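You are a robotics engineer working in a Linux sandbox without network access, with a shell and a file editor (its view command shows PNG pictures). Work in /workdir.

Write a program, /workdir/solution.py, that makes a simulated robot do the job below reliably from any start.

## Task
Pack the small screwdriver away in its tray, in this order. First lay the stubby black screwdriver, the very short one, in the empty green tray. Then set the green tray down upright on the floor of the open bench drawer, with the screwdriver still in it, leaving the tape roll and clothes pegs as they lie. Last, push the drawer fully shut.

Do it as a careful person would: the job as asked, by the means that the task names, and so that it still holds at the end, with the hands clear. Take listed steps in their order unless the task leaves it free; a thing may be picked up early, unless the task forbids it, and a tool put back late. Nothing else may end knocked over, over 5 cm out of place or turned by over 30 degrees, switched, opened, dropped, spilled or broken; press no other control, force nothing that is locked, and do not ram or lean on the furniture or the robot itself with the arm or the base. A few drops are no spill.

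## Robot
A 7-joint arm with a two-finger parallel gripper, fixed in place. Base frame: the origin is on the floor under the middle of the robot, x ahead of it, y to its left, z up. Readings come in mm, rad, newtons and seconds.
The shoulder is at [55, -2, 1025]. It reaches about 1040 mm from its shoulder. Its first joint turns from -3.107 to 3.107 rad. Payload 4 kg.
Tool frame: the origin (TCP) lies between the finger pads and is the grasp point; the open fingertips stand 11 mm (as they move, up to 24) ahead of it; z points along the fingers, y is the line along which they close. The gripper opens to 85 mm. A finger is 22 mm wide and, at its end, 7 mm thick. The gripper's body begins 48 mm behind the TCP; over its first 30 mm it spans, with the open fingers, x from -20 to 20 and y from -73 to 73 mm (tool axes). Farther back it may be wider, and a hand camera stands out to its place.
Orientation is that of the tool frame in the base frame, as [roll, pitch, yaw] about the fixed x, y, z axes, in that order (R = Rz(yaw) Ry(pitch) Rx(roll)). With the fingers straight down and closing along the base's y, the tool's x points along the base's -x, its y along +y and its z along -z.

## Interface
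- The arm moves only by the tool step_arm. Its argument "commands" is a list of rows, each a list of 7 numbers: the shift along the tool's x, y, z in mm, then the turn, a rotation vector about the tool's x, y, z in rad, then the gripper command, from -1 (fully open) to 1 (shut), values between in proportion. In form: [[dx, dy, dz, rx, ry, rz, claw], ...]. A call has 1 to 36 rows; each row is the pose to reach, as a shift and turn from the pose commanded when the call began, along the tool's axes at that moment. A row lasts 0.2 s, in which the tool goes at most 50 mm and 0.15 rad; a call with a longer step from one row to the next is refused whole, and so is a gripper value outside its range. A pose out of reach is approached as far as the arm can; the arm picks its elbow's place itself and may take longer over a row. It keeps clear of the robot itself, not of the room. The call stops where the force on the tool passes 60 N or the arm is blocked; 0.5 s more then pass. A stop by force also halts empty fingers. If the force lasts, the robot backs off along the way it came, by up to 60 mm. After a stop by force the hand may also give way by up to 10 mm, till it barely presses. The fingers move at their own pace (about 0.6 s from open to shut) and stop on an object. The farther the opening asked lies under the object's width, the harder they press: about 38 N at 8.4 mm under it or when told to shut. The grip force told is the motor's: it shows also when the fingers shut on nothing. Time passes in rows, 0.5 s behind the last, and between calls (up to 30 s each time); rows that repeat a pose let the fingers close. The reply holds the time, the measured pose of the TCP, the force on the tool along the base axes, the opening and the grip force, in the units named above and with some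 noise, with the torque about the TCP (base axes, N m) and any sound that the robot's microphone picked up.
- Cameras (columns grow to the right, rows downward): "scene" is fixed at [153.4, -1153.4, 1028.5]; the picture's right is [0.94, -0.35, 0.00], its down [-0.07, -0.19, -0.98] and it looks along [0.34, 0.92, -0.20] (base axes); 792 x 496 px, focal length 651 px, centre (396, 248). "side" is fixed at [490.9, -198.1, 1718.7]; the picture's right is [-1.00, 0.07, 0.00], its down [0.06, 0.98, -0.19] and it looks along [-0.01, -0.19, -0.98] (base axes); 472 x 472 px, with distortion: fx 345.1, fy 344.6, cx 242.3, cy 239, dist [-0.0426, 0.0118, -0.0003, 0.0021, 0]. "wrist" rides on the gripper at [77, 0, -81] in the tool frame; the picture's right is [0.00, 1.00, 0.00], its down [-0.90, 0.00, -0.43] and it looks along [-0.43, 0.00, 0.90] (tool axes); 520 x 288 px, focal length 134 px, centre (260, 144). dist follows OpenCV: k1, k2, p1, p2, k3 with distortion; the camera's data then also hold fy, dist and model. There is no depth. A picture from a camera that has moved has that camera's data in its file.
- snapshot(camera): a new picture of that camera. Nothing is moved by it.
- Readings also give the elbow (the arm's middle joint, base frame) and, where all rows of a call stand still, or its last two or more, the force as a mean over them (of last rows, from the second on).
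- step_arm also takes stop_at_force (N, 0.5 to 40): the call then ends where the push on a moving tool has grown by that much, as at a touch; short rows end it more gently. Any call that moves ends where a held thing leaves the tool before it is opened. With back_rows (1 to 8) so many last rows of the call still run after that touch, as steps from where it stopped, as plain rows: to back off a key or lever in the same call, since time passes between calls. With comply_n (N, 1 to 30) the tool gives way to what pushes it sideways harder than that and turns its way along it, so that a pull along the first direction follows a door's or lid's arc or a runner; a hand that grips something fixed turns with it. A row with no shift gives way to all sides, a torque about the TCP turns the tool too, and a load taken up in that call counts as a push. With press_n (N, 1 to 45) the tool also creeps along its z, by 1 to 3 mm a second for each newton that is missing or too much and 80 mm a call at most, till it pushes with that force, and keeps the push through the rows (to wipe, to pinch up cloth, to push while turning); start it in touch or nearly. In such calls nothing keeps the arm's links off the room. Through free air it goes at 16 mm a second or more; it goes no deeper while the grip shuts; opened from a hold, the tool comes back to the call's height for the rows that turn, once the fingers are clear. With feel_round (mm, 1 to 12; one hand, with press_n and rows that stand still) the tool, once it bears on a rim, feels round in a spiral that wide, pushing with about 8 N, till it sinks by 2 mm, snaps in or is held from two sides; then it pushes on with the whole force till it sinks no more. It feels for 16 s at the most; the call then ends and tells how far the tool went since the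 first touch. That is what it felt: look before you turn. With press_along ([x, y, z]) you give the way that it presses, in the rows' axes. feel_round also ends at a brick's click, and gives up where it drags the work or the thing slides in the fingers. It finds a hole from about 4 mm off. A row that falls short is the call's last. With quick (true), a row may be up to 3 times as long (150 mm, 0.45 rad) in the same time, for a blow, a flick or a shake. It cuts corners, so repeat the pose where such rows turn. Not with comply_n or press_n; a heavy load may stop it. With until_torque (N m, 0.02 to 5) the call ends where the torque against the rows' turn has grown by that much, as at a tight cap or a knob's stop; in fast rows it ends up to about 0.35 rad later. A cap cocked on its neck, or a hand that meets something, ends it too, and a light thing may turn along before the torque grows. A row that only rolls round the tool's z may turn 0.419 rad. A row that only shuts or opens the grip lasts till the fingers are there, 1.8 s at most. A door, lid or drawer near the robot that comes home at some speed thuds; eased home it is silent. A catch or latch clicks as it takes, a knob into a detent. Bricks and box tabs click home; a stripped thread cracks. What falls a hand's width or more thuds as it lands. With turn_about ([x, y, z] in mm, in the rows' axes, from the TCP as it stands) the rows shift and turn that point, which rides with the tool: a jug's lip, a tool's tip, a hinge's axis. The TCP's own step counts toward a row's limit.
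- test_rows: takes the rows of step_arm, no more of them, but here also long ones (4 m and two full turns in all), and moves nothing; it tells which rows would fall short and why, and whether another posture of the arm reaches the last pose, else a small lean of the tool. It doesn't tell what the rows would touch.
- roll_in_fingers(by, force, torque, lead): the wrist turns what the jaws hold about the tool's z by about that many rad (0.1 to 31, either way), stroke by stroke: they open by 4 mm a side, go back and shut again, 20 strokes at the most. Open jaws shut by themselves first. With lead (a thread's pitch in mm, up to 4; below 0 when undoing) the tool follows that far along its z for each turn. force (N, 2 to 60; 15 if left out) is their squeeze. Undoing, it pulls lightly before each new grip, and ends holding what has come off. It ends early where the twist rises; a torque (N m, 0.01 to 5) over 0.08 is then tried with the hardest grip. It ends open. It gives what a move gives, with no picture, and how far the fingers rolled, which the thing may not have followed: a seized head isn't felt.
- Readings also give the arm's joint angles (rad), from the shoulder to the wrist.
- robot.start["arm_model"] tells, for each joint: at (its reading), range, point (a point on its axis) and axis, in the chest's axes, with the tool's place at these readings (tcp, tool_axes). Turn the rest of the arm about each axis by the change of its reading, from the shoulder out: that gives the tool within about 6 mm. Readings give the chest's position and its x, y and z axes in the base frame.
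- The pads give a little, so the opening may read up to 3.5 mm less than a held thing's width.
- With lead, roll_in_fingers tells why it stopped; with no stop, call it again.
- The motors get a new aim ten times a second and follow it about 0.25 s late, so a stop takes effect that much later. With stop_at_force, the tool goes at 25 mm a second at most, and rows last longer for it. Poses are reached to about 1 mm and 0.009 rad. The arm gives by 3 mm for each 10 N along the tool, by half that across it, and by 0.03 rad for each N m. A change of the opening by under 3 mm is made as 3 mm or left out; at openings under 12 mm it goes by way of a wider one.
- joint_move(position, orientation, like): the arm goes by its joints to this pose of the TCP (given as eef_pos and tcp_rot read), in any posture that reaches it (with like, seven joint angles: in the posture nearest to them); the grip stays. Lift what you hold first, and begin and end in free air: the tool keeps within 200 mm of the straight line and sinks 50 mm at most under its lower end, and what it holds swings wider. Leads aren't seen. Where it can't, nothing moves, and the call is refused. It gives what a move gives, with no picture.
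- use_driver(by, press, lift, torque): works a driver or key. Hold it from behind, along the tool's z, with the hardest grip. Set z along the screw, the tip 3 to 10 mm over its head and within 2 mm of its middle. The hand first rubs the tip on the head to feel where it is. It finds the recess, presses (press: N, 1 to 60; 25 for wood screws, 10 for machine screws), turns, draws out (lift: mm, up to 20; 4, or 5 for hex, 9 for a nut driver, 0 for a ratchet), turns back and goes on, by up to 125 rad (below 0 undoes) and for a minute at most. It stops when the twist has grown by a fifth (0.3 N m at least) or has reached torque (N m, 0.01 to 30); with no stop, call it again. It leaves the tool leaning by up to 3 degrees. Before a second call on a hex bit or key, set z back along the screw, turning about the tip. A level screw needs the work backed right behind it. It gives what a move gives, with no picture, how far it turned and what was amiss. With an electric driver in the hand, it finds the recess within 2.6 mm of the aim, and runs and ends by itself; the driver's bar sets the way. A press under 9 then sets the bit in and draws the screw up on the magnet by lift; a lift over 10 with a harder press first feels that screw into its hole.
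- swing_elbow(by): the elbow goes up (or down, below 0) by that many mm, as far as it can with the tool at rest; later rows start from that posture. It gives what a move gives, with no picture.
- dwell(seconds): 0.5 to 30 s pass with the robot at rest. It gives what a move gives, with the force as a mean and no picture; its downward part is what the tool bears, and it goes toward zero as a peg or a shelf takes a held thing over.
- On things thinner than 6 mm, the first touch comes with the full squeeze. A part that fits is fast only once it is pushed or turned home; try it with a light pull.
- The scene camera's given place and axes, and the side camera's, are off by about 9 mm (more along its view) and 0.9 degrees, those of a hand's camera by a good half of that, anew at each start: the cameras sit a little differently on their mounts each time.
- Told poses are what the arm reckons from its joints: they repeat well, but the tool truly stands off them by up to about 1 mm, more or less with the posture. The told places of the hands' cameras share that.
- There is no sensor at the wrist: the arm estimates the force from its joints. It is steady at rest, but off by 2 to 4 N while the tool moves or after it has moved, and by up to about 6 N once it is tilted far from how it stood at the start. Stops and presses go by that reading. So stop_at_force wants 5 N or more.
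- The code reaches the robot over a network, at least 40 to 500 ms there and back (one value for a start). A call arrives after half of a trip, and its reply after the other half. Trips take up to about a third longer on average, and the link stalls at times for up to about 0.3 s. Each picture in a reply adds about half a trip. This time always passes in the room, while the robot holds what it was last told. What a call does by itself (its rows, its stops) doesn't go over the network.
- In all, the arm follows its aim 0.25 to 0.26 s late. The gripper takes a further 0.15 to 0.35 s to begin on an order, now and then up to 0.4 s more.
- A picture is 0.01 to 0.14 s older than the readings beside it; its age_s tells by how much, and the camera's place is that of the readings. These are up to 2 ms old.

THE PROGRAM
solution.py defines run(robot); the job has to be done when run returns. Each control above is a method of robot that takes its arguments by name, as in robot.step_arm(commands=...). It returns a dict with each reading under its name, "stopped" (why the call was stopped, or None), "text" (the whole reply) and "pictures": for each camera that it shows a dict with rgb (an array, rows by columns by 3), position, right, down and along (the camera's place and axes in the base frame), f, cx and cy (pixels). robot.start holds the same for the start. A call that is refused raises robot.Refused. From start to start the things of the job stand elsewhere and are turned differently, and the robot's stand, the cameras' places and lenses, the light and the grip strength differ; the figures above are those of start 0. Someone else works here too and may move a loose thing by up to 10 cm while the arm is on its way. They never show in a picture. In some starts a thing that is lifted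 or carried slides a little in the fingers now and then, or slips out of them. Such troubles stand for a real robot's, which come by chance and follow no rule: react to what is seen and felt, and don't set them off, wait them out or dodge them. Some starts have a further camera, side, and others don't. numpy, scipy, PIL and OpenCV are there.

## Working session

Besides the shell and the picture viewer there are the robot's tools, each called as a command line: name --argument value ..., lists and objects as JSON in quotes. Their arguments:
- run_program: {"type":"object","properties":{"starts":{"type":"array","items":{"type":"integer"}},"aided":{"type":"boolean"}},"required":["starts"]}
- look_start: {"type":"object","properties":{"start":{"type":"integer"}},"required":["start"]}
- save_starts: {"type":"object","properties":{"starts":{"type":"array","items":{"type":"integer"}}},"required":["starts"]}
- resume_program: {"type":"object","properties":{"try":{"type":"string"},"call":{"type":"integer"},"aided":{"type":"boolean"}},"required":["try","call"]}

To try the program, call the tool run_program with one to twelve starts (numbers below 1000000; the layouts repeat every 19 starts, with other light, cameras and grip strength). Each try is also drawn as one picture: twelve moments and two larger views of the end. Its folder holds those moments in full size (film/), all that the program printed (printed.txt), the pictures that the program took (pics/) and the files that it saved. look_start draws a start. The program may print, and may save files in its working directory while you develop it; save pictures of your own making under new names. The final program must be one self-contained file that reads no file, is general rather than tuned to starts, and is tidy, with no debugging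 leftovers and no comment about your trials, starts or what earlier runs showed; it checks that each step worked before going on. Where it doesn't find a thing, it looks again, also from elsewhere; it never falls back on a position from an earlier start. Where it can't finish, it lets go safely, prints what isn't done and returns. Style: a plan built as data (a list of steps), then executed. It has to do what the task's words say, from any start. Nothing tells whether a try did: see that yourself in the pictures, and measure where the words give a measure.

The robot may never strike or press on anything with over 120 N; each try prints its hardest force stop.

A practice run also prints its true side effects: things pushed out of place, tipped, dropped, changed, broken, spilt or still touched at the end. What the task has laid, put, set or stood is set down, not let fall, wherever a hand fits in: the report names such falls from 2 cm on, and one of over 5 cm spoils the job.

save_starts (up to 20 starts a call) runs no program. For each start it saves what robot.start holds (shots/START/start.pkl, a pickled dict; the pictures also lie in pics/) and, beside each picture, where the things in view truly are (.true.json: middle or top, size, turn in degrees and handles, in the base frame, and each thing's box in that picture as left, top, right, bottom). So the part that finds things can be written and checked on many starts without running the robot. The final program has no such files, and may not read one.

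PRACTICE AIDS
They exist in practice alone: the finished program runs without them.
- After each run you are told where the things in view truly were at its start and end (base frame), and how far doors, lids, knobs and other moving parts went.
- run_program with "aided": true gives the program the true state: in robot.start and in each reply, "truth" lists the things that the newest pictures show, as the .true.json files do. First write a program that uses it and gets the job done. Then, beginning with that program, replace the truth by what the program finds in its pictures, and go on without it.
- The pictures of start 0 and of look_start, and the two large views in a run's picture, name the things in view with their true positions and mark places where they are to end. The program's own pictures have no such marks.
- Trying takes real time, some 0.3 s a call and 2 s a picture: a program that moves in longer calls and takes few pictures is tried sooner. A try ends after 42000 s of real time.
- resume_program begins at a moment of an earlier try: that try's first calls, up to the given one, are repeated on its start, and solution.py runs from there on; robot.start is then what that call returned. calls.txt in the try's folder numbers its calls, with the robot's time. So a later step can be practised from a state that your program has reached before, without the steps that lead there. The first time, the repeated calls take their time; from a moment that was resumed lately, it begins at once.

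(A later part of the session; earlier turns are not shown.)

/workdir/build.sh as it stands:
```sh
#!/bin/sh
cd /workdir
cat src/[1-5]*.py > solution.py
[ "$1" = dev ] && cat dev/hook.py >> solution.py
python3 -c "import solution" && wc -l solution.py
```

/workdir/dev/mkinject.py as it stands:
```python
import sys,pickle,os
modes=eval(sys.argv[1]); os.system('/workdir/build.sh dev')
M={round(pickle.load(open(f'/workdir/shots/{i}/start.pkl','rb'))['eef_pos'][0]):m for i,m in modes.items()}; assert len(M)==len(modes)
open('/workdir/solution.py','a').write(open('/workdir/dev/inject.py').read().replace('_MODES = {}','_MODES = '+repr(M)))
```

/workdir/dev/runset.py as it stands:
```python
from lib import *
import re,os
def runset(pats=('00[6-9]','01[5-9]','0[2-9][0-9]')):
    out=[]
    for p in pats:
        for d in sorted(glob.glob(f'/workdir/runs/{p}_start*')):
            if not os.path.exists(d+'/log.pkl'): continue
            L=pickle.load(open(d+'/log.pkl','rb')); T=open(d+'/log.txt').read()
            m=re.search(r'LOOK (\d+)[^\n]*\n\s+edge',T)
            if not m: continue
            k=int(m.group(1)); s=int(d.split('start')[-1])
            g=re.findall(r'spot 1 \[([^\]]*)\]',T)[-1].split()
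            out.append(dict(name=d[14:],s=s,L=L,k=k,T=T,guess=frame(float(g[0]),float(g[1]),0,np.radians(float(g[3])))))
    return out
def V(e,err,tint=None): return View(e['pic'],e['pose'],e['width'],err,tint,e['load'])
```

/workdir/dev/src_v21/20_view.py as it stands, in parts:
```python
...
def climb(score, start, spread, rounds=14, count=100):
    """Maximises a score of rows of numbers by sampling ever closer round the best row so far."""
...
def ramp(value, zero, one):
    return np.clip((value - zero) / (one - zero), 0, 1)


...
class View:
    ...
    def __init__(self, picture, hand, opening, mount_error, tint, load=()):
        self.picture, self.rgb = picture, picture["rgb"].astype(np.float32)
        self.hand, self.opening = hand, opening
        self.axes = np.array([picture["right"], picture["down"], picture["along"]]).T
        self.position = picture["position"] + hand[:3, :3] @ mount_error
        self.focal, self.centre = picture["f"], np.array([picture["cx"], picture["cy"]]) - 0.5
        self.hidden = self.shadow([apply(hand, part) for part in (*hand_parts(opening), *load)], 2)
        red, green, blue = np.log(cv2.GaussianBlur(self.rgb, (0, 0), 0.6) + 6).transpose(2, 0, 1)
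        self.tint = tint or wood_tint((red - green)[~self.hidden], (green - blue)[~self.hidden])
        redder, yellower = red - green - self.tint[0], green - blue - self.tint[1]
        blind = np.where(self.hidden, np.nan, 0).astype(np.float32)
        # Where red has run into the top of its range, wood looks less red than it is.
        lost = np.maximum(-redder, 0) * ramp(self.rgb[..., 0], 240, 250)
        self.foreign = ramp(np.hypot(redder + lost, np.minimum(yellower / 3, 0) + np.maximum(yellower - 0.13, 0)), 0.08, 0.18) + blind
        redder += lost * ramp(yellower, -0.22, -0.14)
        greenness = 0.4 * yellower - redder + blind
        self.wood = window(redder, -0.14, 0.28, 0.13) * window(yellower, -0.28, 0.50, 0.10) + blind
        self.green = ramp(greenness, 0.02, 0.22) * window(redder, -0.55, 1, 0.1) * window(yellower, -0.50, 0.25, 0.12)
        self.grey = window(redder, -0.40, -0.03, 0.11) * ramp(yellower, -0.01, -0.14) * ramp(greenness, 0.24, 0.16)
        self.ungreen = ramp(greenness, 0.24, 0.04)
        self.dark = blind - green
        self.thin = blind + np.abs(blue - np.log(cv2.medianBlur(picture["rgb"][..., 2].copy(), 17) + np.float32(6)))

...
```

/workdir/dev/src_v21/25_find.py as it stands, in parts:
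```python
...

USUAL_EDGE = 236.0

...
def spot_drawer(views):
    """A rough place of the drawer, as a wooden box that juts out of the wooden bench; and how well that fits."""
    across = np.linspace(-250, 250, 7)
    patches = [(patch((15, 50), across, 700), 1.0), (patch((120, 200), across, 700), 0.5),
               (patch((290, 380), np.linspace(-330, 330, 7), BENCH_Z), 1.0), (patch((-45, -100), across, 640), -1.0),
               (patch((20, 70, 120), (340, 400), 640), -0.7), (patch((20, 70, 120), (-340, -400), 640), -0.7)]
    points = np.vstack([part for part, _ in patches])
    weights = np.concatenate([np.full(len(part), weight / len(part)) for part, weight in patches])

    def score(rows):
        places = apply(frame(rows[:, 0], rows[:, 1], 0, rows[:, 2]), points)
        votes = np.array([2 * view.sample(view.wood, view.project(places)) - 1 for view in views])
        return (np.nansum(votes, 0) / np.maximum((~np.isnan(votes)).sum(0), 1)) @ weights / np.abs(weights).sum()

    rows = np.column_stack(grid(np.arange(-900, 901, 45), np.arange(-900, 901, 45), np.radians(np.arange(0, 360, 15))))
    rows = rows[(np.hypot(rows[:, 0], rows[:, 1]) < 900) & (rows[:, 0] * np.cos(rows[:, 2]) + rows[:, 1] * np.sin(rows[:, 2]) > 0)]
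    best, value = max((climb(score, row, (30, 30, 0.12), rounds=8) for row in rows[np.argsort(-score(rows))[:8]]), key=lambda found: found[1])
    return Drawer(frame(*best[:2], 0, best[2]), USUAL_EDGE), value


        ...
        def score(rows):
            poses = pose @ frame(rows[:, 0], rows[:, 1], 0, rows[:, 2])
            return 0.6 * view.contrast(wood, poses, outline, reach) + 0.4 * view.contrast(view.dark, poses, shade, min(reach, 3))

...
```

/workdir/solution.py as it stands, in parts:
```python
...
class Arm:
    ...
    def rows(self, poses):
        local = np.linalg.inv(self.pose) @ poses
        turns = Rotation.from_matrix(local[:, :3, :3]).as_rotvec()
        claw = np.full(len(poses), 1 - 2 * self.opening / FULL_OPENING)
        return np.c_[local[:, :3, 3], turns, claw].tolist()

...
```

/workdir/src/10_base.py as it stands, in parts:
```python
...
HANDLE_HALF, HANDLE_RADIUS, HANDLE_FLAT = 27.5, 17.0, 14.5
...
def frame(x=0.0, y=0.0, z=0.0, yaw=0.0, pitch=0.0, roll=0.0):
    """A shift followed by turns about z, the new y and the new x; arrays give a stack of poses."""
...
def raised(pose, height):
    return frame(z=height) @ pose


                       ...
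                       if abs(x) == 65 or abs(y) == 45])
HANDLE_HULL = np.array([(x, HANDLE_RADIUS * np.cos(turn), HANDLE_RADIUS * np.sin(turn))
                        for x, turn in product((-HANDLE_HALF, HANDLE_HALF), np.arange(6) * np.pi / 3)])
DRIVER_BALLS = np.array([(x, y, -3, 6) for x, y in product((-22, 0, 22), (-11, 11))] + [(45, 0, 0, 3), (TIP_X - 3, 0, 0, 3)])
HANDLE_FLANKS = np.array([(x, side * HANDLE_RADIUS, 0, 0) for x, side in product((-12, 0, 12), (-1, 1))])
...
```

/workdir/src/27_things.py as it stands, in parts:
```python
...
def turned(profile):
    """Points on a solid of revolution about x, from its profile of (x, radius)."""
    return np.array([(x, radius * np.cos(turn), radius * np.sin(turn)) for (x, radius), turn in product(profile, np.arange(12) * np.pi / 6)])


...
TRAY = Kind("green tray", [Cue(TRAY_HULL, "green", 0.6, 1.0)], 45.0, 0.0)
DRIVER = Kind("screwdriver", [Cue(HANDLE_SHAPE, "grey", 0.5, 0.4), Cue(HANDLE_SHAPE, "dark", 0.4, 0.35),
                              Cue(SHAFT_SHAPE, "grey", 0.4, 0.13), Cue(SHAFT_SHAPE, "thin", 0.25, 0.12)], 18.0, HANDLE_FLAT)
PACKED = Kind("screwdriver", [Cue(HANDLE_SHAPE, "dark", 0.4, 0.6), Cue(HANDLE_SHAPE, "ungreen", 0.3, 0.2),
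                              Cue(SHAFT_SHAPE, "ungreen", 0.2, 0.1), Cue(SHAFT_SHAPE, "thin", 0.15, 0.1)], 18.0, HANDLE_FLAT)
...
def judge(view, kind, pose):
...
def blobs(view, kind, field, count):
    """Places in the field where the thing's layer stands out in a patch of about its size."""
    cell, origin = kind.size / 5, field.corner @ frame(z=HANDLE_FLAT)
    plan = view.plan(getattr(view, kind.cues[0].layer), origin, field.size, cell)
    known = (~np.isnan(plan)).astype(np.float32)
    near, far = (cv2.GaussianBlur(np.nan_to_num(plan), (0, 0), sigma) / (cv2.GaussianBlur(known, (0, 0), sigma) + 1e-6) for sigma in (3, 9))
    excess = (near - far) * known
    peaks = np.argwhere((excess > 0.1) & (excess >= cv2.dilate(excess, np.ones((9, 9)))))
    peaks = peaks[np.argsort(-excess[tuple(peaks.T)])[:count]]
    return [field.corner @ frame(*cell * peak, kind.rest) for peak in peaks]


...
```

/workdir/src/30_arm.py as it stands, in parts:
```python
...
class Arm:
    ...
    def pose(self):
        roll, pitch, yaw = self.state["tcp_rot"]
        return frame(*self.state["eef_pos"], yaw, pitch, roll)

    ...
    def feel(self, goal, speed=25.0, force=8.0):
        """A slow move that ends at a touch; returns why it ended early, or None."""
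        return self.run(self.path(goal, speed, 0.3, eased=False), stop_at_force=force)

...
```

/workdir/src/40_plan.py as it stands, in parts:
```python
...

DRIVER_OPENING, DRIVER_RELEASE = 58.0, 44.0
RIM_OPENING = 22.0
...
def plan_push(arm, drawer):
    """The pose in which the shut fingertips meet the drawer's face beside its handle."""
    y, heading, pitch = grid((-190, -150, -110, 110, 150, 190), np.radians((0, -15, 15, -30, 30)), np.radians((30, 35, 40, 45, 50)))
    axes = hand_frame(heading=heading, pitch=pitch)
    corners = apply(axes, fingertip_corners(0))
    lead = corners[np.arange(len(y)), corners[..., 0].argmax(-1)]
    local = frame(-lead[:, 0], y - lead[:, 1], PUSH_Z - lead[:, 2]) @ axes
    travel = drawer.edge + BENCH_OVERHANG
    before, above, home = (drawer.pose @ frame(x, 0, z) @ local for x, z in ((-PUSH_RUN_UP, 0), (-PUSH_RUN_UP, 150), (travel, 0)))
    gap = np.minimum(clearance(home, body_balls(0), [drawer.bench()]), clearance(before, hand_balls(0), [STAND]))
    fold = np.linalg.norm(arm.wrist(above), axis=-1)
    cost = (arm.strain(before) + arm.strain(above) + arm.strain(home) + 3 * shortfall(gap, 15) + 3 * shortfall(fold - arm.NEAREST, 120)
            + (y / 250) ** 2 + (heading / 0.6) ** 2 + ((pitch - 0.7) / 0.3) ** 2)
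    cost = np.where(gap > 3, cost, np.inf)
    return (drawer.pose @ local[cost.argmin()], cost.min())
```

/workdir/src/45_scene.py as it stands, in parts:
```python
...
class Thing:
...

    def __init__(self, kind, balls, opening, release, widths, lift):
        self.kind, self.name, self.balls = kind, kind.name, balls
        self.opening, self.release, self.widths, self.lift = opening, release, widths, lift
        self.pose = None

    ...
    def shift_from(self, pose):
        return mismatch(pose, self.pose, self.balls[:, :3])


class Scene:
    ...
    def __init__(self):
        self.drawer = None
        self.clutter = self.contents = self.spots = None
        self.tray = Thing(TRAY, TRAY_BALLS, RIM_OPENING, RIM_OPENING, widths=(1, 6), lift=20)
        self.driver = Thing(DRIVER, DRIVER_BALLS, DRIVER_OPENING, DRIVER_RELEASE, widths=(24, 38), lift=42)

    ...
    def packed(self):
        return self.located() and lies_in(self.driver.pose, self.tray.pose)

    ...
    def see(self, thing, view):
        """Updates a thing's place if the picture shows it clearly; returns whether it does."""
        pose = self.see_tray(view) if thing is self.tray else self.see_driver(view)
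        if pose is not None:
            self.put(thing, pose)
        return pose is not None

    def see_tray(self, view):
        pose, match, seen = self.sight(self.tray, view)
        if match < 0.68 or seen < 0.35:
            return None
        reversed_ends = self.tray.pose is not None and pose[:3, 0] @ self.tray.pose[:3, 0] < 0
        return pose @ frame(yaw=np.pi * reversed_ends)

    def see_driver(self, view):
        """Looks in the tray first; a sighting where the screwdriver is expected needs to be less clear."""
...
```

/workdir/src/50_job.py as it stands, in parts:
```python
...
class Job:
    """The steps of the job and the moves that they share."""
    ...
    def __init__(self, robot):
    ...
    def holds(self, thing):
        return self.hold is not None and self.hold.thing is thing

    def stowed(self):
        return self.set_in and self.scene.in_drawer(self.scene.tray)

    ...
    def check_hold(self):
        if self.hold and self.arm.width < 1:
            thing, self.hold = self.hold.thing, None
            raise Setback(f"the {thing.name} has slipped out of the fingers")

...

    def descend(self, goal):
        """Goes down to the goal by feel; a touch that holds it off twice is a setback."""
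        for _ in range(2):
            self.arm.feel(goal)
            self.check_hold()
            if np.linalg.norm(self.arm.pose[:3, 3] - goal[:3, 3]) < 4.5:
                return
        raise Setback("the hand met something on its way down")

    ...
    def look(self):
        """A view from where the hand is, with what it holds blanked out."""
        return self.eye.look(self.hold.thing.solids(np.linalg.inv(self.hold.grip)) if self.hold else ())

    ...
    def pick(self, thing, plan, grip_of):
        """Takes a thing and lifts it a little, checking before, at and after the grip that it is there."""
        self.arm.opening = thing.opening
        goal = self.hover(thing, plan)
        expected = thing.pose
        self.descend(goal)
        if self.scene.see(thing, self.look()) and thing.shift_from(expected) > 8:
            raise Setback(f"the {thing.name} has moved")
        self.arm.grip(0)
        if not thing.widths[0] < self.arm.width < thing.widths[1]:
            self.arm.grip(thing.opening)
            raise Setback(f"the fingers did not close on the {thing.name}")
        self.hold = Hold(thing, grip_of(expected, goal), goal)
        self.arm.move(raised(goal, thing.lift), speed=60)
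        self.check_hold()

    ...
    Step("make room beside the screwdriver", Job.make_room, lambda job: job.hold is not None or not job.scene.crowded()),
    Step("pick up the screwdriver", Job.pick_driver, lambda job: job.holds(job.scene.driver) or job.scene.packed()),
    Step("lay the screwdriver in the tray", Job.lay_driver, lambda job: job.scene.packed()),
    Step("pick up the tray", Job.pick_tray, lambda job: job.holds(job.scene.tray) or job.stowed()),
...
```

View /workdir/dev/v.png

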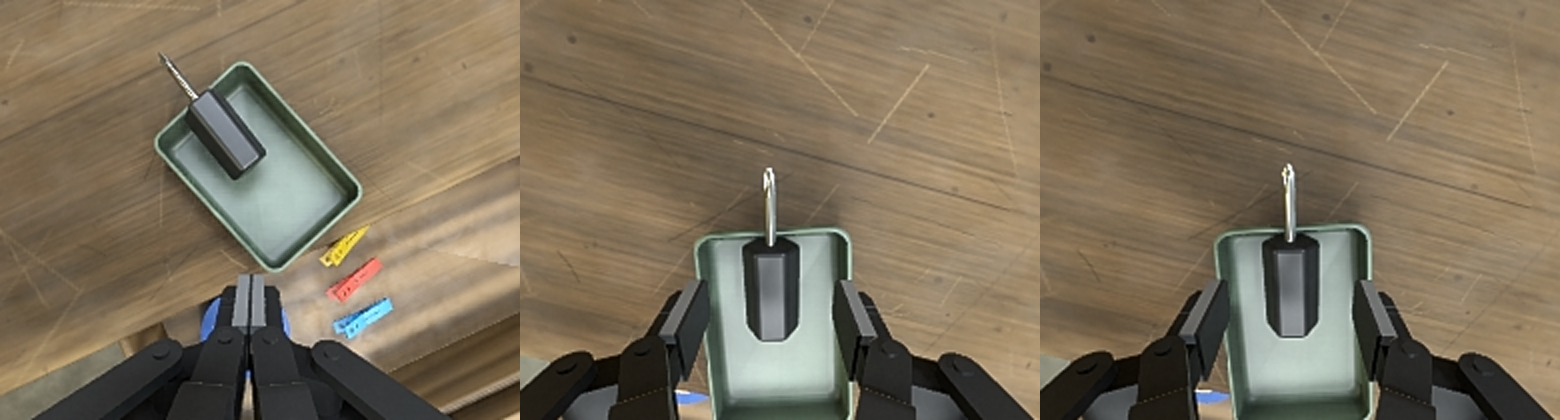

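```bash
cd /workdir && python3 - <<'E'
def sub(p,a,b):
    s=open(p).read(); assert s.count(a)==1,(p,a,s.count(a)); open(p,'w').write(s.replace(a,b))
sub('src/40_plan.py','DRIVER_OPENING, DRIVER_RELEASE = 58.0, 44.0','DRIVER_OPENING, DRIVER_RELEASE = 52.0, 44.0')
sub('src/45_scene.py','''    def __init__(self, kind, balls, opening, release, widths, lift):
        self.kind, self.name, self.balls = kind, kind.name, balls
        self.opening, self.release, self.widths, self.lift = opening, release, widths, lift
''','''    def __init__(self, kind, balls, opening, release, widths, slack, lift):
        self.kind, self.name, self.balls = kind, kind.name, balls
        self.opening, self.release, self.widths = opening, release, widths
        self.slack, self.lift = slack, lift
''')
sub('src/45_scene.py','widths=(1, 6), lift=20','widths=(1, 6), slack=4.5, lift=20')
sub('src/45_scene.py','widths=(24, 38), lift=42','widths=(24, 38), slack=10, lift=42')
sub('src/50_job.py','''    def descend(self, goal):
        """Goes down to the goal by feel; a touch that holds it off twice is a setback."""
        for _ in range(2):
            self.arm.feel(goal)
            self.check_hold()
            if np.linalg.norm(self.arm.pose[:3, 3] - goal[:3, 3]) < 4.5:
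                return
''','''    def descend(self, goal, slack=4.5):
        """Goes down to the goal by feel; a touch that twice holds it off by more than the slack is a setback."""
        for near_enough in (4.5, slack):
            self.arm.feel(goal)
            self.check_hold()
            if np.linalg.norm(self.arm.pose[:3, 3] - goal[:3, 3]) < near_enough:
                return
''')
sub('src/50_job.py','''        expected = thing.pose
        self.descend(goal)
''','''        expected = thing.pose
        self.descend(goal, thing.slack)
        goal = raised(goal, self.arm.pose[2, 3] - goal[2, 3])
''')
E
python3 dev/mkinject.py "{10:dict(at=(30,0,0,28)),12:dict(at=(30,12,0,28)),29:dict(at=(0,10,90,28)),34:dict(at=(34,-20,0,28))}"; cd dev; python3 t_adj.py
```

```text
1362 solution.py
0 3 56 fail 0.0 >6 0.48
3 6 38 fail 0.0 >6 0.32
6 10 73 fail 0.0 >6 0.23
10 15 99 fail 0.02 >6 0.2
```

run_program --starts '[10,12,29,34]' --aided true

```text
start 10: the program ran to its end; ended at 166 s after 78 calls; force stops 0; side effects: none; picture: runs/025_start10/film.png
truly, at the start (base frame, mm): stubby screwdriver middle [638.0, 356.0, 765.0], turned -45.0 degrees; the green parts tray top [704.0, 231.0, 753.0], turned 63.0 degrees; green parts tray middle [704.0, 231.0, 762.0], turned 63.0 degrees; the right bench drawer top [680.0, 84.0, 600.0], turned -45.0 degrees; right bench drawer middle [676.0, 80.0, 623.0], slid to 250.0 (shut 0.0, open 330.0)
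truly, at the end (base frame, mm): stubby screwdriver middle [938.0, 109.0, 619.0], turned -48.0 degrees; green parts tray middle [935.0, 108.0, 612.0], turned 45.0 degrees; right bench drawer middle [853.0, 257.0, 623.0], slid to -0.0 (shut 0.0, open 330.0); jaw of the blue spare peg middle [793.0, 225.0, 615.0], turned to -0.0 degrees (shut 0.0, open 22.0); jaw of the red spare peg middle [836.0, 254.0, 615.0], turned to -0.0 degrees (shut 0.0, open 22.0); jaw of the yellow spare peg middle [878.0, 282.0, 615.0], turned to -0.0 degrees (shut 0.0, open 22.0); masking tape middle [721.0, 368.0, 612.0], turned -45.0 degrees
truly, parts that move: right bench drawer slides from 0 (shut) to 330 (open) mm: 250 at the start, -0 to 250 on the way, -0 at the end; jaw of the blue spare peg turns from 0 (shut) to 22 (open) degrees: -0 at the start, -0 to -0 on the way, -0 at the end; jaw of the red spare peg turns from 0 (shut) to 22 (open) degrees: -0 at the start, -0 to -0 on the way, -0 at the end; jaw of the yellow spare peg turns from 0 (shut) to 22 (open) degrees: -0 at the start, -0 to -0 on the way, -0 at the end; left bench drawer slides from 0 (shut) to 330 (open) mm: 0 at the start, 0 to 0 on the way, 0 at the end
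Could not lay the screwdriver in the tray: the screwdriver has slipped out of the fingers.
Could not pick up the screwdriver: the screwdriver has moved.
Done: the screwdriver is in the tray, the tray is in the drawer and the drawer is shut.

start 12: the program ran to its end; ended at 149 s after 68 calls; force stops 0; side effects: none; picture: runs/025_start12/film.png
truly, at the start (base frame, mm): stubby screwdriver middle [532.0, 391.0, 765.0], turned -45.0 degrees; the green parts tray top [626.0, 288.0, 753.0], turned 46.0 degrees; green parts tray middle [626.0, 288.0, 762.0], turned 46.0 degrees; the right bench drawer top [574.0, 120.0, 600.0], turned -45.0 degrees; right bench drawer middle [570.0, 116.0, 623.0], slid to 250.0 (shut 0.0, open 330.0); masking tape middle [438.0, 226.0, 612.0], turned -45.0 degrees; jaw of the blue spare peg middle [510.0, 84.0, 615.0], turned to -0.0 degrees (shut 0.0, open 22.0); jaw of the red spare peg middle [553.0, 112.0, 615.0], turned to -0.0 degrees (shut 0.0, open 22.0); clothes peg middle [507.0, 87.0, 601.0], turned -45.0 degrees
truly, at the end (base frame, mm): stubby screwdriver middle [837.0, 139.0, 619.0], turned -51.0 degrees; green parts tray middle [832.0, 141.0, 612.0], turned 45.0 degrees; right bench drawer middle [746.0, 293.0, 623.0], slid to -0.0 (shut 0.0, open 330.0); jaw of the blue spare peg middle [687.0, 261.0, 615.0], turned to -0.0 degrees (shut 0.0, open 22.0); clothes peg middle [684.0, 264.0, 601.0], turned -45.0 degrees; jaw of the red spare peg middle [730.0, 289.0, 615.0], turned to -0.0 degrees (shut 0.0, open 22.0); clothes peg middle [726.0, 292.0, 601.0], turned -35.0 degrees; jaw of the yellow spare peg middle [772.0, 318.0, 615.0], turned to -0.0 degrees (shut 0.0, open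 22.0); clothes peg middle [768.0, 320.0, 601.0], turned -25.0 degrees; masking tape middle [615.0, 403.0, 612.0], turned -45.0 degrees
truly, parts that move: right bench drawer slides from 0 (shut) to 330 (open) mm: 250 at the start, -0 to 250 on the way, -0 at the end; jaw of the blue spare peg turns from 0 (shut) to 22 (open) degrees: -0 at the start, -0 to -0 on the way, -0 at the end; jaw of the red spare peg turns from 0 (shut) to 22 (open) degrees: -0 at the start, -0 to -0 on the way, -0 at the end; jaw of the yellow spare peg turns from 0 (shut) to 22 (open) degrees: -0 at the start, -0 to -0 on the way, -0 at the end
Could not lay the screwdriver in the tray: the screwdriver has slipped out of the fingers.
Done: the screwdriver is in the tray, the tray is in the drawer and the drawer is shut.

start 29: the program ran to its end; ended at 187 s after 101 calls; force stops 0; side effects: none; picture: runs/025_start29/film.png
truly, at the start (base frame, mm): stubby screwdriver middle [638.0, 356.0, 765.0], turned -45.0 degrees; the green parts tray top [704.0, 231.0, 753.0], turned 63.0 degrees; green parts tray middle [704.0, 231.0, 762.0], turned 63.0 degrees; the right bench drawer top [680.0, 84.0, 600.0], turned -45.0 degrees; right bench drawer middle [676.0, 80.0, 623.0], slid to 250.0 (shut 0.0, open 330.0)
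truly, at the end (base frame, mm): stubby screwdriver middle [733.0, 215.0, 776.0], turned -116.0 degrees; the green parts tray top [705.0, 230.0, 753.0], turned 63.0 degrees; green parts tray middle [705.0, 230.0, 762.0], turned 63.0 degrees; the right bench drawer top [680.0, 84.0, 600.0], turned -45.0 degrees; right bench drawer middle [676.0, 80.0, 623.0], slid to 250.0 (shut 0.0, open 330.0); jaw of the blue spare peg middle [617.0, 48.0, 615.0], turned to -0.0 degrees (shut 0.0, open 22.0); clothes peg middle [613.0, 52.0, 601.0], turned -45.0 degrees; jaw of the red spare peg middle [659.0, 77.0, 615.0], turned to -0.0 degrees (shut 0.0, open 22.0); clothes peg middle [656.0, 79.0, 601.0], turned -35.0 degrees; jaw of the yellow spare peg middle [702.0, 106.0, 615.0], turned to -0.0 degrees (shut 0.0, open 22.0); clothes peg middle [698.0, 107.0, 601.0], turned -25.0 degrees; masking tape middle [544.0, 191.0, 612.0], turned -45.0 degrees
truly, parts that move: right bench drawer slides from 0 (shut) to 330 (open) mm: 250 at the start, 250 to 250 on the way, 250 at the end; jaw of the blue spare peg turns from 0 (shut) to 22 (open) degrees: -0 at the start, -0 to -0 on the way, -0 at the end; jaw of the red spare peg turns from 0 (shut) to 22 (open) degrees: -0 at the start, -0 to -0 on the way, -0 at the end; jaw of the yellow spare peg turns from 0 (shut) to 22 (open) degrees: -0 at the start, -0 to -0 on the way, -0 at the end; left bench drawer slides from 0 (shut) to 330 (open) mm: 0 at the start, 0 to 0 on the way, 0 at the end
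Could not pick up the screwdriver: a move ended early (stopped in row 5: the held thing left the tool).
Could not lay the screwdriver in the tray: the screwdriver has slipped out of the fingers.
Could not pick up the screwdriver: the screwdriver has moved.
Could not pick up the screwdriver: the screwdriver has moved.
Could not pick up the screwdriver: the screwdriver has moved.
Could not pick up the screwdriver: the screwdriver has moved.
Could not pick up the screwdriver: the screwdriver has moved.
Could not pick up the screwdriver: the screwdriver has moved.
Not done: pick up the screwdriver; lay the screwdriver in the tray; pick up the tray; set the tray down in the drawer; push the drawer shut.

start 34: the program ran to its end; ended at 144 s after 68 calls; force stops 0; side effects: none; picture: runs/025_start34/film.png
truly, at the start (base frame, mm): stubby screwdriver middle [603.0, 391.0, 765.0], turned -45.0 degrees; the green parts tray top [677.0, 286.0, 753.0], turned 32.0 degrees; green parts tray middle [677.0, 286.0, 762.0], turned 32.0 degrees; the right bench drawer top [644.0, 119.0, 600.0], turned -45.0 degrees; right bench drawer middle [640.0, 115.0, 623.0], slid to 250.0 (shut 0.0, open 330.0)
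truly, at the end (base frame, mm): stubby screwdriver middle [901.0, 149.0, 619.0], turned -54.0 degrees; green parts tray middle [893.0, 152.0, 612.0], turned 45.0 degrees; right bench drawer middle [817.0, 292.0, 623.0], slid to -0.0 (shut 0.0, open 330.0); jaw of the blue spare peg middle [758.0, 260.0, 615.0], turned to -0.0 degrees (shut 0.0, open 22.0); jaw of the red spare peg middle [801.0, 289.0, 615.0], turned to -0.0 degrees (shut 0.0, open 22.0); clothes peg middle [797.0, 291.0, 601.0], turned -35.0 degrees; jaw of the yellow spare peg middle [843.0, 317.0, 615.0], turned to -0.0 degrees (shut 0.0, open 22.0); clothes peg middle [839.0, 319.0, 601.0], turned -25.0 degrees; masking tape middle [686.0, 403.0, 612.0], turned -45.0 degrees
truly, parts that move: right bench drawer slides from 0 (shut) to 330 (open) mm: 250 at the start, -0 to 250 on the way, -0 at the end; jaw of the blue spare peg turns from 0 (shut) to 22 (open) degrees: -0 at the start, -0 to -0 on the way, -0 at the end; jaw of the red spare peg turns from 0 (shut) to 22 (open) degrees: -0 at the start, -0 to -0 on the way, -0 at the end; jaw of the yellow spare peg turns from 0 (shut) to 22 (open) degrees: -0 at the start, -0 to -0 on the way, -0 at the end; left bench drawer slides from 0 (shut) to 330 (open) mm: 0 at the start, 0 to 0 on the way, 0 at the end
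Could not lay the screwdriver in the tray: the screwdriver has slipped out of the fingers.
Done: the screwdriver is in the tray, the tray is in the drawer and the drawer is shut.
```

```bash
cd /workdir && grep -A60 "INJECT" runs/025_start29/log.txt | grep -v "^     t\|obstacles\|  > " | cut -c1-150 | sed -n 3,24p; echo; grep -A60 "INJECT" runs/025_start10/log.txt | grep -v "^     t\|obstacles\|  > " | cut -c1-150 | sed -n 3,14p
```

```text
   LOOK 11 [('stubby ', [714.0, 224.0, 773.0], -116.0, 99), ('green p', [705.0, 230.0, 762.0], 63.0, 0)]
   sight green tray [ 704.6  228.9  750.  -117.4] 0.98 0.96
   in tray [716.4 221.4 767.5 -23.7] 0.73 1.00 False
   LOOK 12 [('stubby ', [714.0, 224.0, 773.0], -116.0, 99), ('green p', [705.0, 230.0, 762.0], 63.0, 0)]
STEP pick up the screwdriver cpu 15.6
   plan_driver_pick [714.2 222.3 781.  -23.7] 0.01
   LOOK 13 [('stubby ', [714.0, 224.0, 773.0], -116.0, 99), ('green p', [705.0, 230.0, 762.0], 63.0, 0)]
   in tray [712.7 222.4 767.5 -28.4] 0.73 1.00 False
   LOOK 14 [('stubby ', [714.0, 224.0, 773.0], -116.0, 99), ('green p', [705.0, 230.0, 762.0], 63.0, 0)]
   in tray [711.7 189.3 767.5  63.3] 0.44 0.77 True
SETBACK Setback('the screwdriver has moved')
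   LOOK 15 [('stubby ', [714.0, 224.0, 773.0], -116.0, 99), ('green p', [705.0, 230.0, 762.0], 63.0, 0)]
   sight green tray [ 704.8  229.2  750.  -117.3] 0.98 1.00
   in tray [716.5 221.6 767.5 -23.7] 0.69 1.00 False
   LOOK 16 [('stubby ', [714.0, 224.0, 773.0], -116.0, 99), ('green p', [705.0, 230.0, 762.0], 63.0, 0)]
STEP pick up the screwdriver cpu 18.8
   plan_driver_pick [714.3 222.5 781.  -23.7] 0.01
   LOOK 17 [('stubby ', [714.0, 224.0, 773.0], -116.0, 99), ('green p', [705.0, 230.0, 762.0], 63.0, 0)]
   in tray [712.6 222.3 767.5 -28. ] 0.83 1.00 False
   LOOK 18 [('stubby ', [714.0, 224.0, 773.0], -116.0, 99), ('green p', [705.0, 230.0, 762.0], 63.0, 0)]
   in tray [711.9 189.5 767.5  63.7] 0.47 0.76 True
SETBACK Setback('the screwdriver has moved')

   LOOK 5 [('stubby ', [716.0, 259.0, 773.0], -24.0, 99), ('green p', [704.0, 231.0, 762.0], 63.0, 0)]
   sight green tray [ 702.8  232.8  750.  -117.5] 0.97 0.94
   in tray [718.7 263.3 767.5  62.6] 0.74 1.00 False
   LOOK 6 [('stubby ', [716.0, 259.0, 773.0], -24.0, 99), ('green p', [704.0, 231.0, 762.0], 63.0, 0)]
STEP pick up the screwdriver cpu 7.3
   plan_driver_pick [716.9 260.  781.5  62.6] 0.30
   LOOK 7 [('stubby ', [716.0, 259.0, 773.0], -24.0, 99), ('green p', [704.0, 231.0, 762.0], 63.0, 0)]
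   in tray [716.1 259.6 767.5  63.3] 0.79 1.00 False
   LOOK 8 [('stubby ', [716.0, 259.0, 773.0], -24.0, 99), ('green p', [704.0, 231.0, 762.0], 63.0, 0)]
   in tray [713.1 258.7 767.5  70. ] 0.62 0.89 False
SETBACK Setback('the screwdriver has moved')
   LOOK 9 [('stubby ', [716.0, 259.0, 773.0], -24.0, 99), ('green p', [704.0, 231.0, 762.0], 63.0, 0)]
```

```bash
cd /workdir/dev && cat > t_last.py <<'E'
from runset import *
from multiprocessing import Pool
RS=runset(('016','020','021','022','023','024','025'))
def one(i):
    r=RS[i]; L,k=r['L'],r['k']; err=L[k]['err']; vb=V(L[k],err); out=[]; last=None
    for blk in re.split(r'LOOK ',r['T'])[1:]:
        j=int(blk.split()[0]); e=L[j]
        if last is not None and e['width']>48 and e['width']<62 and e['pose'][2,3]<795:
            v=V(e,err,vb.tint); m=lambda P: round(float(max(judge(v,kind,P).match for kind in (DRIVER,PACKED))),2)
            out.append((m(last),r['name'],j,[m(last@frame(*d)) for d in ((15,0),(30,0),(0,10),(0,25),(60,40))]))
        F=re.findall(r'(sight screwdriver|in tray) \[([^\]]*)\] ([\d.]+) ([\d.]+)',blk)
        if F:
            pp=[float(x) for x in F[-1][1].split()]; last=frame(*pp[:3],np.radians(pp[3]))
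    return out
if __name__=='__main__':
    with Pool(2) as P: R=sum(P.map(one,range(len(RS))),[])
    R.sort(); print(len(R)); print([x[:3] for x in R[:14]]); print(np.round(100*np.percentile([x[3] for x in R],[50,95,100],axis=0)))
E
python3 t_last.py
```

```text
93
[(0.12, '024_start12', 51), (0.13, '024_start12', 57), (0.13, '024_start12', 113), (0.14, '024_start12', 70), (0.15, '024_start12', 45), (0.15, '024_start12', 76), (0.15, '024_start12', 107), (0.15, '024_start12', 137), (0.15, '024_start12', 143), (0.15, '024_start12', 149), (0.16, '024_start12', 161), (0.17, '024_start12', 33), (0.17, '024_start12', 119), (0.17, '024_start12', 155)]
[[38. 18.  8. 30.  0.]
 [45. 25. 32. 39.  4.]
 [53. 28. 38. 44. 11.]]
```

```bash
cd /workdir/dev && sed -i "s/RS=runset(('016','020','021','022','023','024','025'))/RS=[r for r in runset(('016','020','021','022','023','024','025')) if r['name']!='024_start12']/; s/R\[:14\]/R[:16]/" t_last.py && python3 t_last.py
```

```text
72
[(0.36, '023_start15', 9), (0.43, '022_start9', 13), (0.44, '022_start16', 18), (0.44, '025_start29', 14), (0.46, '025_start29', 22), (0.48, '024_start34', 11), (0.48, '025_start29', 18), (0.5, '025_start29', 30), (0.5, '025_start29', 34), (0.52, '025_start29', 26), (0.53, '021_start1011', 62), (0.55, '025_start12', 8), (0.59, '022_start15', 10), (0.6, '025_start10', 8), (0.61, '025_start10', 12), (0.63, '024_start31', 8)]
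[[40. 20.  6. 32.  0.]
 [47. 25. 14. 40.  4.]
 [53. 28. 29. 44. 11.]]
```

```bash
cd /workdir && python3 - <<'E'
def sub(p,a,b):
    s=open(p).read(); assert s.count(a)==1,(p,a,s.count(a)); open(p,'w').write(s.replace(a,b))
sub('src/45_scene.py','''    def see_tray(self, view):''','''    def has_moved(self, thing, view):
        """Whether the picture shows a thing in another place, which fits clearly better than its last one."""
        pose, kinds = (self.see_tray(view), [TRAY]) if thing is self.tray else (self.see_driver(view), [DRIVER, PACKED])
        if pose is None or thing.shift_from(pose) < 8:
            return False
        new, last = (max(judge(view, kind, place).match for kind in kinds) for place in (pose, thing.pose))
        return new > last + 0.15

    def see_tray(self, view):''')
sub('src/50_job.py','''        expected = thing.pose
        self.descend(goal, thing.slack)
''','''        self.descend(goal, thing.slack)
''')
sub('src/50_job.py','''        if self.scene.see(thing, self.look()) and thing.shift_from(expected) > 8:
''','''        if self.scene.has_moved(thing, self.look()):
''')
sub('src/50_job.py','grip_of(expected, goal), goal)','grip_of(thing.pose, goal), goal)')
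sub('src/50_job.py','''    def stowed(self):''','''    def laid(self):
        return self.scene.packed() and not self.holds(self.scene.driver)

    def stowed(self):''')
sub('src/50_job.py','''lambda job: job.holds(job.scene.driver) or job.scene.packed()),''','''lambda job: job.holds(job.scene.driver) or job.laid()),''')
sub('src/50_job.py','''Job.lay_driver, lambda job: job.scene.packed()),''','''Job.lay_driver, Job.laid),''')
E
python3 dev/mkinject.py "{29:dict(at=(0,10,90,28)),10:dict(at=(30,0,0,28)),15:dict(at=(-20,15,60,28))}"
```

```text
1372 solution.py
```

run_program --starts '[29,10,15]' --aided true

```text
start 29: the program ran to its end; ended at 161 s after 67 calls; force stops 0; side effects: none; picture: runs/026_start29/film.png
truly, at the start (base frame, mm): stubby screwdriver middle [638.0, 356.0, 765.0], turned -45.0 degrees; the green parts tray top [704.0, 231.0, 753.0], turned 63.0 degrees; green parts tray middle [704.0, 231.0, 762.0], turned 63.0 degrees; the right bench drawer top [680.0, 84.0, 600.0], turned -45.0 degrees; right bench drawer middle [676.0, 80.0, 623.0], slid to 250.0 (shut 0.0, open 330.0)
truly, at the end (base frame, mm): stubby screwdriver middle [951.0, 93.0, 619.0], turned -46.0 degrees; green parts tray middle [949.0, 94.0, 612.0], turned 45.0 degrees; right bench drawer middle [853.0, 257.0, 623.0], slid to -0.0 (shut 0.0, open 330.0); jaw of the blue spare peg middle [793.0, 225.0, 615.0], turned to -0.0 degrees (shut 0.0, open 22.0); clothes peg middle [790.0, 228.0, 601.0], turned -45.0 degrees; jaw of the red spare peg middle [836.0, 254.0, 615.0], turned to -0.0 degrees (shut 0.0, open 22.0); jaw of the yellow spare peg middle [878.0, 282.0, 615.0], turned to -0.0 degrees (shut 0.0, open 22.0);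 masking tape middle [721.0, 368.0, 612.0], turned -45.0 degrees
truly, parts that move: right bench drawer slides from 0 (shut) to 330 (open) mm: 250 at the start, -0 to 250 on the way, -0 at the end; jaw of the blue spare peg turns from 0 (shut) to 22 (open) degrees: -0 at the start, -0 to -0 on the way, -0 at the end; jaw of the red spare peg turns from 0 (shut) to 22 (open) degrees: -0 at the start, -0 to -0 on the way, -0 at the end; jaw of the yellow spare peg turns from 0 (shut) to 22 (open) degrees: -0 at the start, -0 to -0 on the way, -0 at the end; left bench drawer slides from 0 (shut) to 330 (open) mm: 0 at the start, 0 to 0 on the way, 0 at the end
Could not lay the screwdriver in the tray: the screwdriver has slipped out of the fingers.
Done: the screwdriver is in the tray, the tray is in the drawer and the drawer is shut.

start 10: the program ran to its end; ended at 151 s after 70 calls; force stops 0; side effects: none; picture: runs/026_start10/film.png
truly, at the start (base frame, mm): stubby screwdriver middle [638.0, 356.0, 765.0], turned -45.0 degrees; the green parts tray top [704.0, 231.0, 753.0], turned 63.0 degrees; green parts tray middle [704.0, 231.0, 762.0], turned 63.0 degrees; the right bench drawer top [680.0, 84.0, 600.0], turned -45.0 degrees; right bench drawer middle [676.0, 80.0, 623.0], slid to 250.0 (shut 0.0, open 330.0)
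truly, at the end (base frame, mm): stubby screwdriver middle [905.0, 139.0, 619.0], turned -46.0 degrees; green parts tray middle [905.0, 137.0, 612.0], turned 45.0 degrees; right bench drawer middle [853.0, 257.0, 623.0], slid to -0.0 (shut 0.0, open 330.0); jaw of the blue spare peg middle [793.0, 225.0, 615.0], turned to -0.0 degrees (shut 0.0, open 22.0); jaw of the red spare peg middle [836.0, 254.0, 615.0], turned to -0.0 degrees (shut 0.0, open 22.0); jaw of the yellow spare peg middle [879.0, 282.0, 615.0], turned to -0.0 degrees (shut 0.0, open 22.0); masking tape middle [721.0, 368.0, 612.0], turned -45.0 degrees
truly, parts that move: right bench drawer slides from 0 (shut) to 330 (open) mm: 250 at the start, -0 to 250 on the way, -0 at the end; jaw of the blue spare peg turns from 0 (shut) to 22 (open) degrees: -0 at the start, -0 to -0 on the way, -0 at the end; jaw of the red spare peg turns from 0 (shut) to 22 (open) degrees: -0 at the start, -0 to -0 on the way, -0 at the end; jaw of the yellow spare peg turns from 0 (shut) to 22 (open) degrees: -0 at the start, -0 to -0 on the way, -0 at the end; left bench drawer slides from 0 (shut) to 330 (open) mm: 0 at the start, 0 to 0 on the way, 0 at the end
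Could not lay the screwdriver in the tray: the screwdriver has slipped out of the fingers.
Done: the screwdriver is in the tray, the tray is in the drawer and the drawer is shut.

start 15: the program ran to its end; ended at 184 s after 79 calls; force stops 0; side effects: none; picture: runs/026_start15/film.png
truly, at the start (base frame, mm): stubby screwdriver middle [603.0, 391.0, 765.0], turned -45.0 degrees; the green parts tray top [677.0, 287.0, 753.0], turned 32.0 degrees; green parts tray middle [677.0, 287.0, 762.0], turned 32.0 degrees; the right bench drawer top [644.0, 120.0, 600.0], turned -45.0 degrees; right bench drawer middle [640.0, 116.0, 623.0], slid to 250.0 (shut 0.0, open 330.0); jaw of the blue spare peg middle [581.0, 84.0, 615.0], turned to -0.0 degrees (shut 0.0, open 22.0); clothes peg middle [578.0, 87.0, 601.0], turned -45.0 degrees; jaw of the red spare peg middle [624.0, 112.0, 615.0], turned to -0.0 degrees (shut 0.0, open 22.0); clothes peg middle [620.0, 115.0, 601.0], turned -35.0 degrees
truly, at the end (base frame, mm): stubby screwdriver middle [921.0, 130.0, 619.0], turned -44.0 degrees; green parts tray middle [917.0, 128.0, 612.0], turned 45.0 degrees; right bench drawer middle [817.0, 293.0, 623.0], slid to -0.0 (shut 0.0, open 330.0); jaw of the blue spare peg middle [758.0, 261.0, 615.0], turned to -0.0 degrees (shut 0.0, open 22.0); clothes peg middle [755.0, 264.0, 601.0], turned -45.0 degrees; jaw of the red spare peg middle [801.0, 289.0, 615.0], turned to -0.0 degrees (shut 0.0, open 22.0); clothes peg middle [797.0, 292.0, 601.0], turned -35.0 degrees; jaw of the yellow spare peg middle [843.0, 318.0, 615.0], turned to -0.0 degrees (shut 0.0, open 22.0); clothes peg middle [839.0, 320.0, 601.0], turned -25.0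 degrees; masking tape middle [686.0, 403.0, 612.0], turned -45.0 degrees
truly, parts that move: right bench drawer slides from 0 (shut) to 330 (open) mm: 250 at the start, -0 to 250 on the way, -0 at the end; jaw of the blue spare peg turns from 0 (shut) to 22 (open) degrees: -0 at the start, -0 to -0 on the way, -0 at the end; jaw of the red spare peg turns from 0 (shut) to 22 (open) degrees: -0 at the start, -0 to -0 on the way, -0 at the end; jaw of the yellow spare peg turns from 0 (shut) to 22 (open) degrees: -0 at the start, -0 to -0 on the way, -0 at the end; left bench drawer slides from 0 (shut) to 330 (open) mm: 0 at the start, 0 to 0 on the way, 0 at the end
Could not pick up the screwdriver: a move ended early (stopped in row 6: the held thing left the tool).
Could not lay the screwdriver in the tray: the screwdriver has slipped out of the fingers.
Done: the screwdriver is in the tray, the tray is in the drawer and the drawer is shut.
```

```bash
cd /workdir && python3 - <<'E'
def sub(p,a,b):
    s=open(p).read(); assert s.count(a)==1,(p,a,s.count(a)); open(p,'w').write(s.replace(a,b))
sub('src/25_find.py','USUAL_EDGE = 236.0','EDGE_GUESS = 240.0  # how far the drawer is taken to stand out until that has been measured')
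sub('src/25_find.py',', USUAL_EDGE), value',', EDGE_GUESS), value')
E
./build.sh && python3 - <<'E'
import ast,re,collections
s=open('/workdir/solution.py').read(); t=ast.parse(s)
loads=collections.Counter()
for n in ast.walk(t):
    if isinstance(n,ast.Name) and isinstance(n.ctx,ast.Load): loads[n.id]+=1
    if isinstance(n,ast.Attribute) and isinstance(n.ctx,ast.Load): loads[n.attr]+=1
    if isinstance(n,ast.Constant) and isinstance(n.value,str): loads[n.value]+=1
defs=set()
for n in ast.walk(t):
    if isinstance(n,(ast.FunctionDef,ast.ClassDef)): defs.add(n.name)
    if isinstance(n,ast.Name) and isinstance(n.ctx,ast.Store): defs.add(n.id)
    if isinstance(n,ast.Attribute) and isinstance(n.ctx,ast.Store): defs.add(n.attr)
    if isinstance(n,ast.alias): defs.add(n.asname or n.name)
print('unused:',sorted(d for d in defs if not loads[d]))
for f in ast.walk(t):
    if isinstance(f,ast.FunctionDef):
        used={n.id for n in ast.walk(f) if isinstance(n,ast.Name) and isinstance(n.ctx,ast.Load)}
        u=[a.arg for a in f.args.args if a.arg not in used]+[n.id for n in ast.walk(f) if isinstance(n,ast.Name) and isinstance(n.ctx,ast.Store) and n.id not in used and n.id!='_']
        if u: print(f.name,u)
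print('long lines',[(i+1,len(l)) for i,l in enumerate(s.splitlines()) if len(l)>135])
print(re.findall(r'.*(?:open\(|pickle|truth|imwrite|TODO|trial|debug).*',s))
print([l.strip() for l in s.splitlines() if '#' in l and '-----' not in l])
E
```

```text
1312 solution.py
unused: ['HANDLE_HULL', '_', '__doc__', '__init__']
long lines [(374, 142), (434, 141), (462, 137), (482, 140), (603, 137), (881, 139)]
['        trials = []', '            trials.append((values.max(), pose @ slides[values.argmax()]))', '        for _, pose in sorted(trials, key=lambda trial: -trial[0])[:2]:']
['# The bench and its drawer. Drawer frame: origin on the ground under the middle of the', "# drawer's face, x into the bench, y to the left.", '# Tray frame: origin in the middle of its underside, x along its length.', '# Screwdriver frame: origin in the middle of its six-sided handle, x towards the tip.', '# The hand.', '# Where red has run into the top of its range, wood looks less red than it is.', 'EDGE_GUESS = 240.0  # how far the drawer is taken to stand out until that has been measured', '# ---- moving', '# ---- looking', '# ---- picking', '# ---- the steps', '# ---- setbacks']
```

```bash
cd /workdir && python3 - <<'E'
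def sub(p,a,b):
    s=open(p).read(); assert s.count(a)==1,(p,a,s.count(a)); open(p,'w').write(s.replace(a,b))
sub('src/10_base.py','''HANDLE_HULL = np.array([(x, HANDLE_RADIUS * np.cos(turn), HANDLE_RADIUS * np.sin(turn))
                        for x, turn in product((-HANDLE_HALF, HANDLE_HALF), np.arange(6) * np.pi / 3)])
''','')
sub('src/27_things.py','trials = []','candidates = []')
sub('src/27_things.py','trials.append(','candidates.append(')
sub('src/27_things.py','sorted(trials, key=lambda trial: -trial[0])','sorted(candidates, key=lambda candidate: -candidate[0])')
sub('src/25_find.py','''    best, value = max((climb(score, row, (30, 30, 0.12), rounds=8) for row in rows[np.argsort(-score(rows))[:8]]), key=lambda found: found[1])
''','''    likeliest = rows[np.argsort(-score(rows))[:8]]
    best, value = max((climb(score, row, (30, 30, 0.12), rounds=8) for row in likeliest), key=lambda found: found[1])
''')
sub('src/27_things.py','''    return np.array([(x, radius * np.cos(turn), radius * np.sin(turn)) for (x, radius), turn in product(profile, np.arange(12) * np.pi / 6)])
''','''    turns = np.arange(12) * np.pi / 6
    return np.array([(x, radius * np.cos(turn), radius * np.sin(turn)) for (x, radius), turn in product(profile, turns)])
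''')
sub('src/20_view.py','''        self.foreign = ramp(np.hypot(redder + lost, np.minimum(yellower / 3, 0) + np.maximum(yellower - 0.13, 0)), 0.08, 0.18) + blind
''','''        off_yellow = np.minimum(yellower / 3, 0) + np.maximum(yellower - 0.13, 0)
        self.foreign = ramp(np.hypot(redder + lost, off_yellow), 0.08, 0.18) + blind
''')
sub('src/27_things.py','''    near, far = (cv2.GaussianBlur(np.nan_to_num(plan), (0, 0), sigma) / (cv2.GaussianBlur(known, (0, 0), sigma) + 1e-6) for sigma in (3, 9))
''','''    near, far = (cv2.GaussianBlur(np.nan_to_num(plan), (0, 0), sigma) / (cv2.GaussianBlur(known, (0, 0), sigma) + 1e-6)
                 for sigma in (3, 9))
''')
sub('src/40_plan.py','''    return (drawer.pose @ local[cost.argmin()], cost.min())''','''    return drawer.pose @ local[cost.argmin()], cost.min()''')
E
./build.sh && awk 'length>135{print NR": "$0}' solution.py; tail -5 solution.py; md5sum solution.py; python3 -c "print([(s,s%19) for s in range(2014,2033)])"
```

```text
1314 solution.py
463:         drop, length = view.steps(getattr(view, cue.layer), pose, view.silhouette(pose, cue.hull), max(3.2 / view.pixel_size(pose), 1.8))
605:                 self.state = self.robot.joint_move(position=raised(self.pose, height)[:3, 3].tolist(), orientation=[np.pi, 0.0, bearing],
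883:         return Field(self.drawer.pose @ frame(WALL_FRONT + 6, 6 - WALL_INNER, DRAWER_FLOOR_Z), (self.drawer.edge - 6, 2 * WALL_INNER - 12))
            step.act(job)
        except setbacks as setback:
            print(f"Could not {step.aim}: {setback}.")
            with suppress(*setbacks):
                job.regroup()
0106ca3537cd3d4805891a1b2392d70d  solution.py
[(2014, 0), (2015, 1), (2016, 2), (2017, 3), (2018, 4), (2019, 5), (2020, 6), (2021, 7), (2022, 8), (2023, 9), (2024, 10), (2025, 11), (2026, 12), (2027, 13), (2028, 14), (2029, 15), (2030, 16), (2031, 17), (2032, 18)]
```

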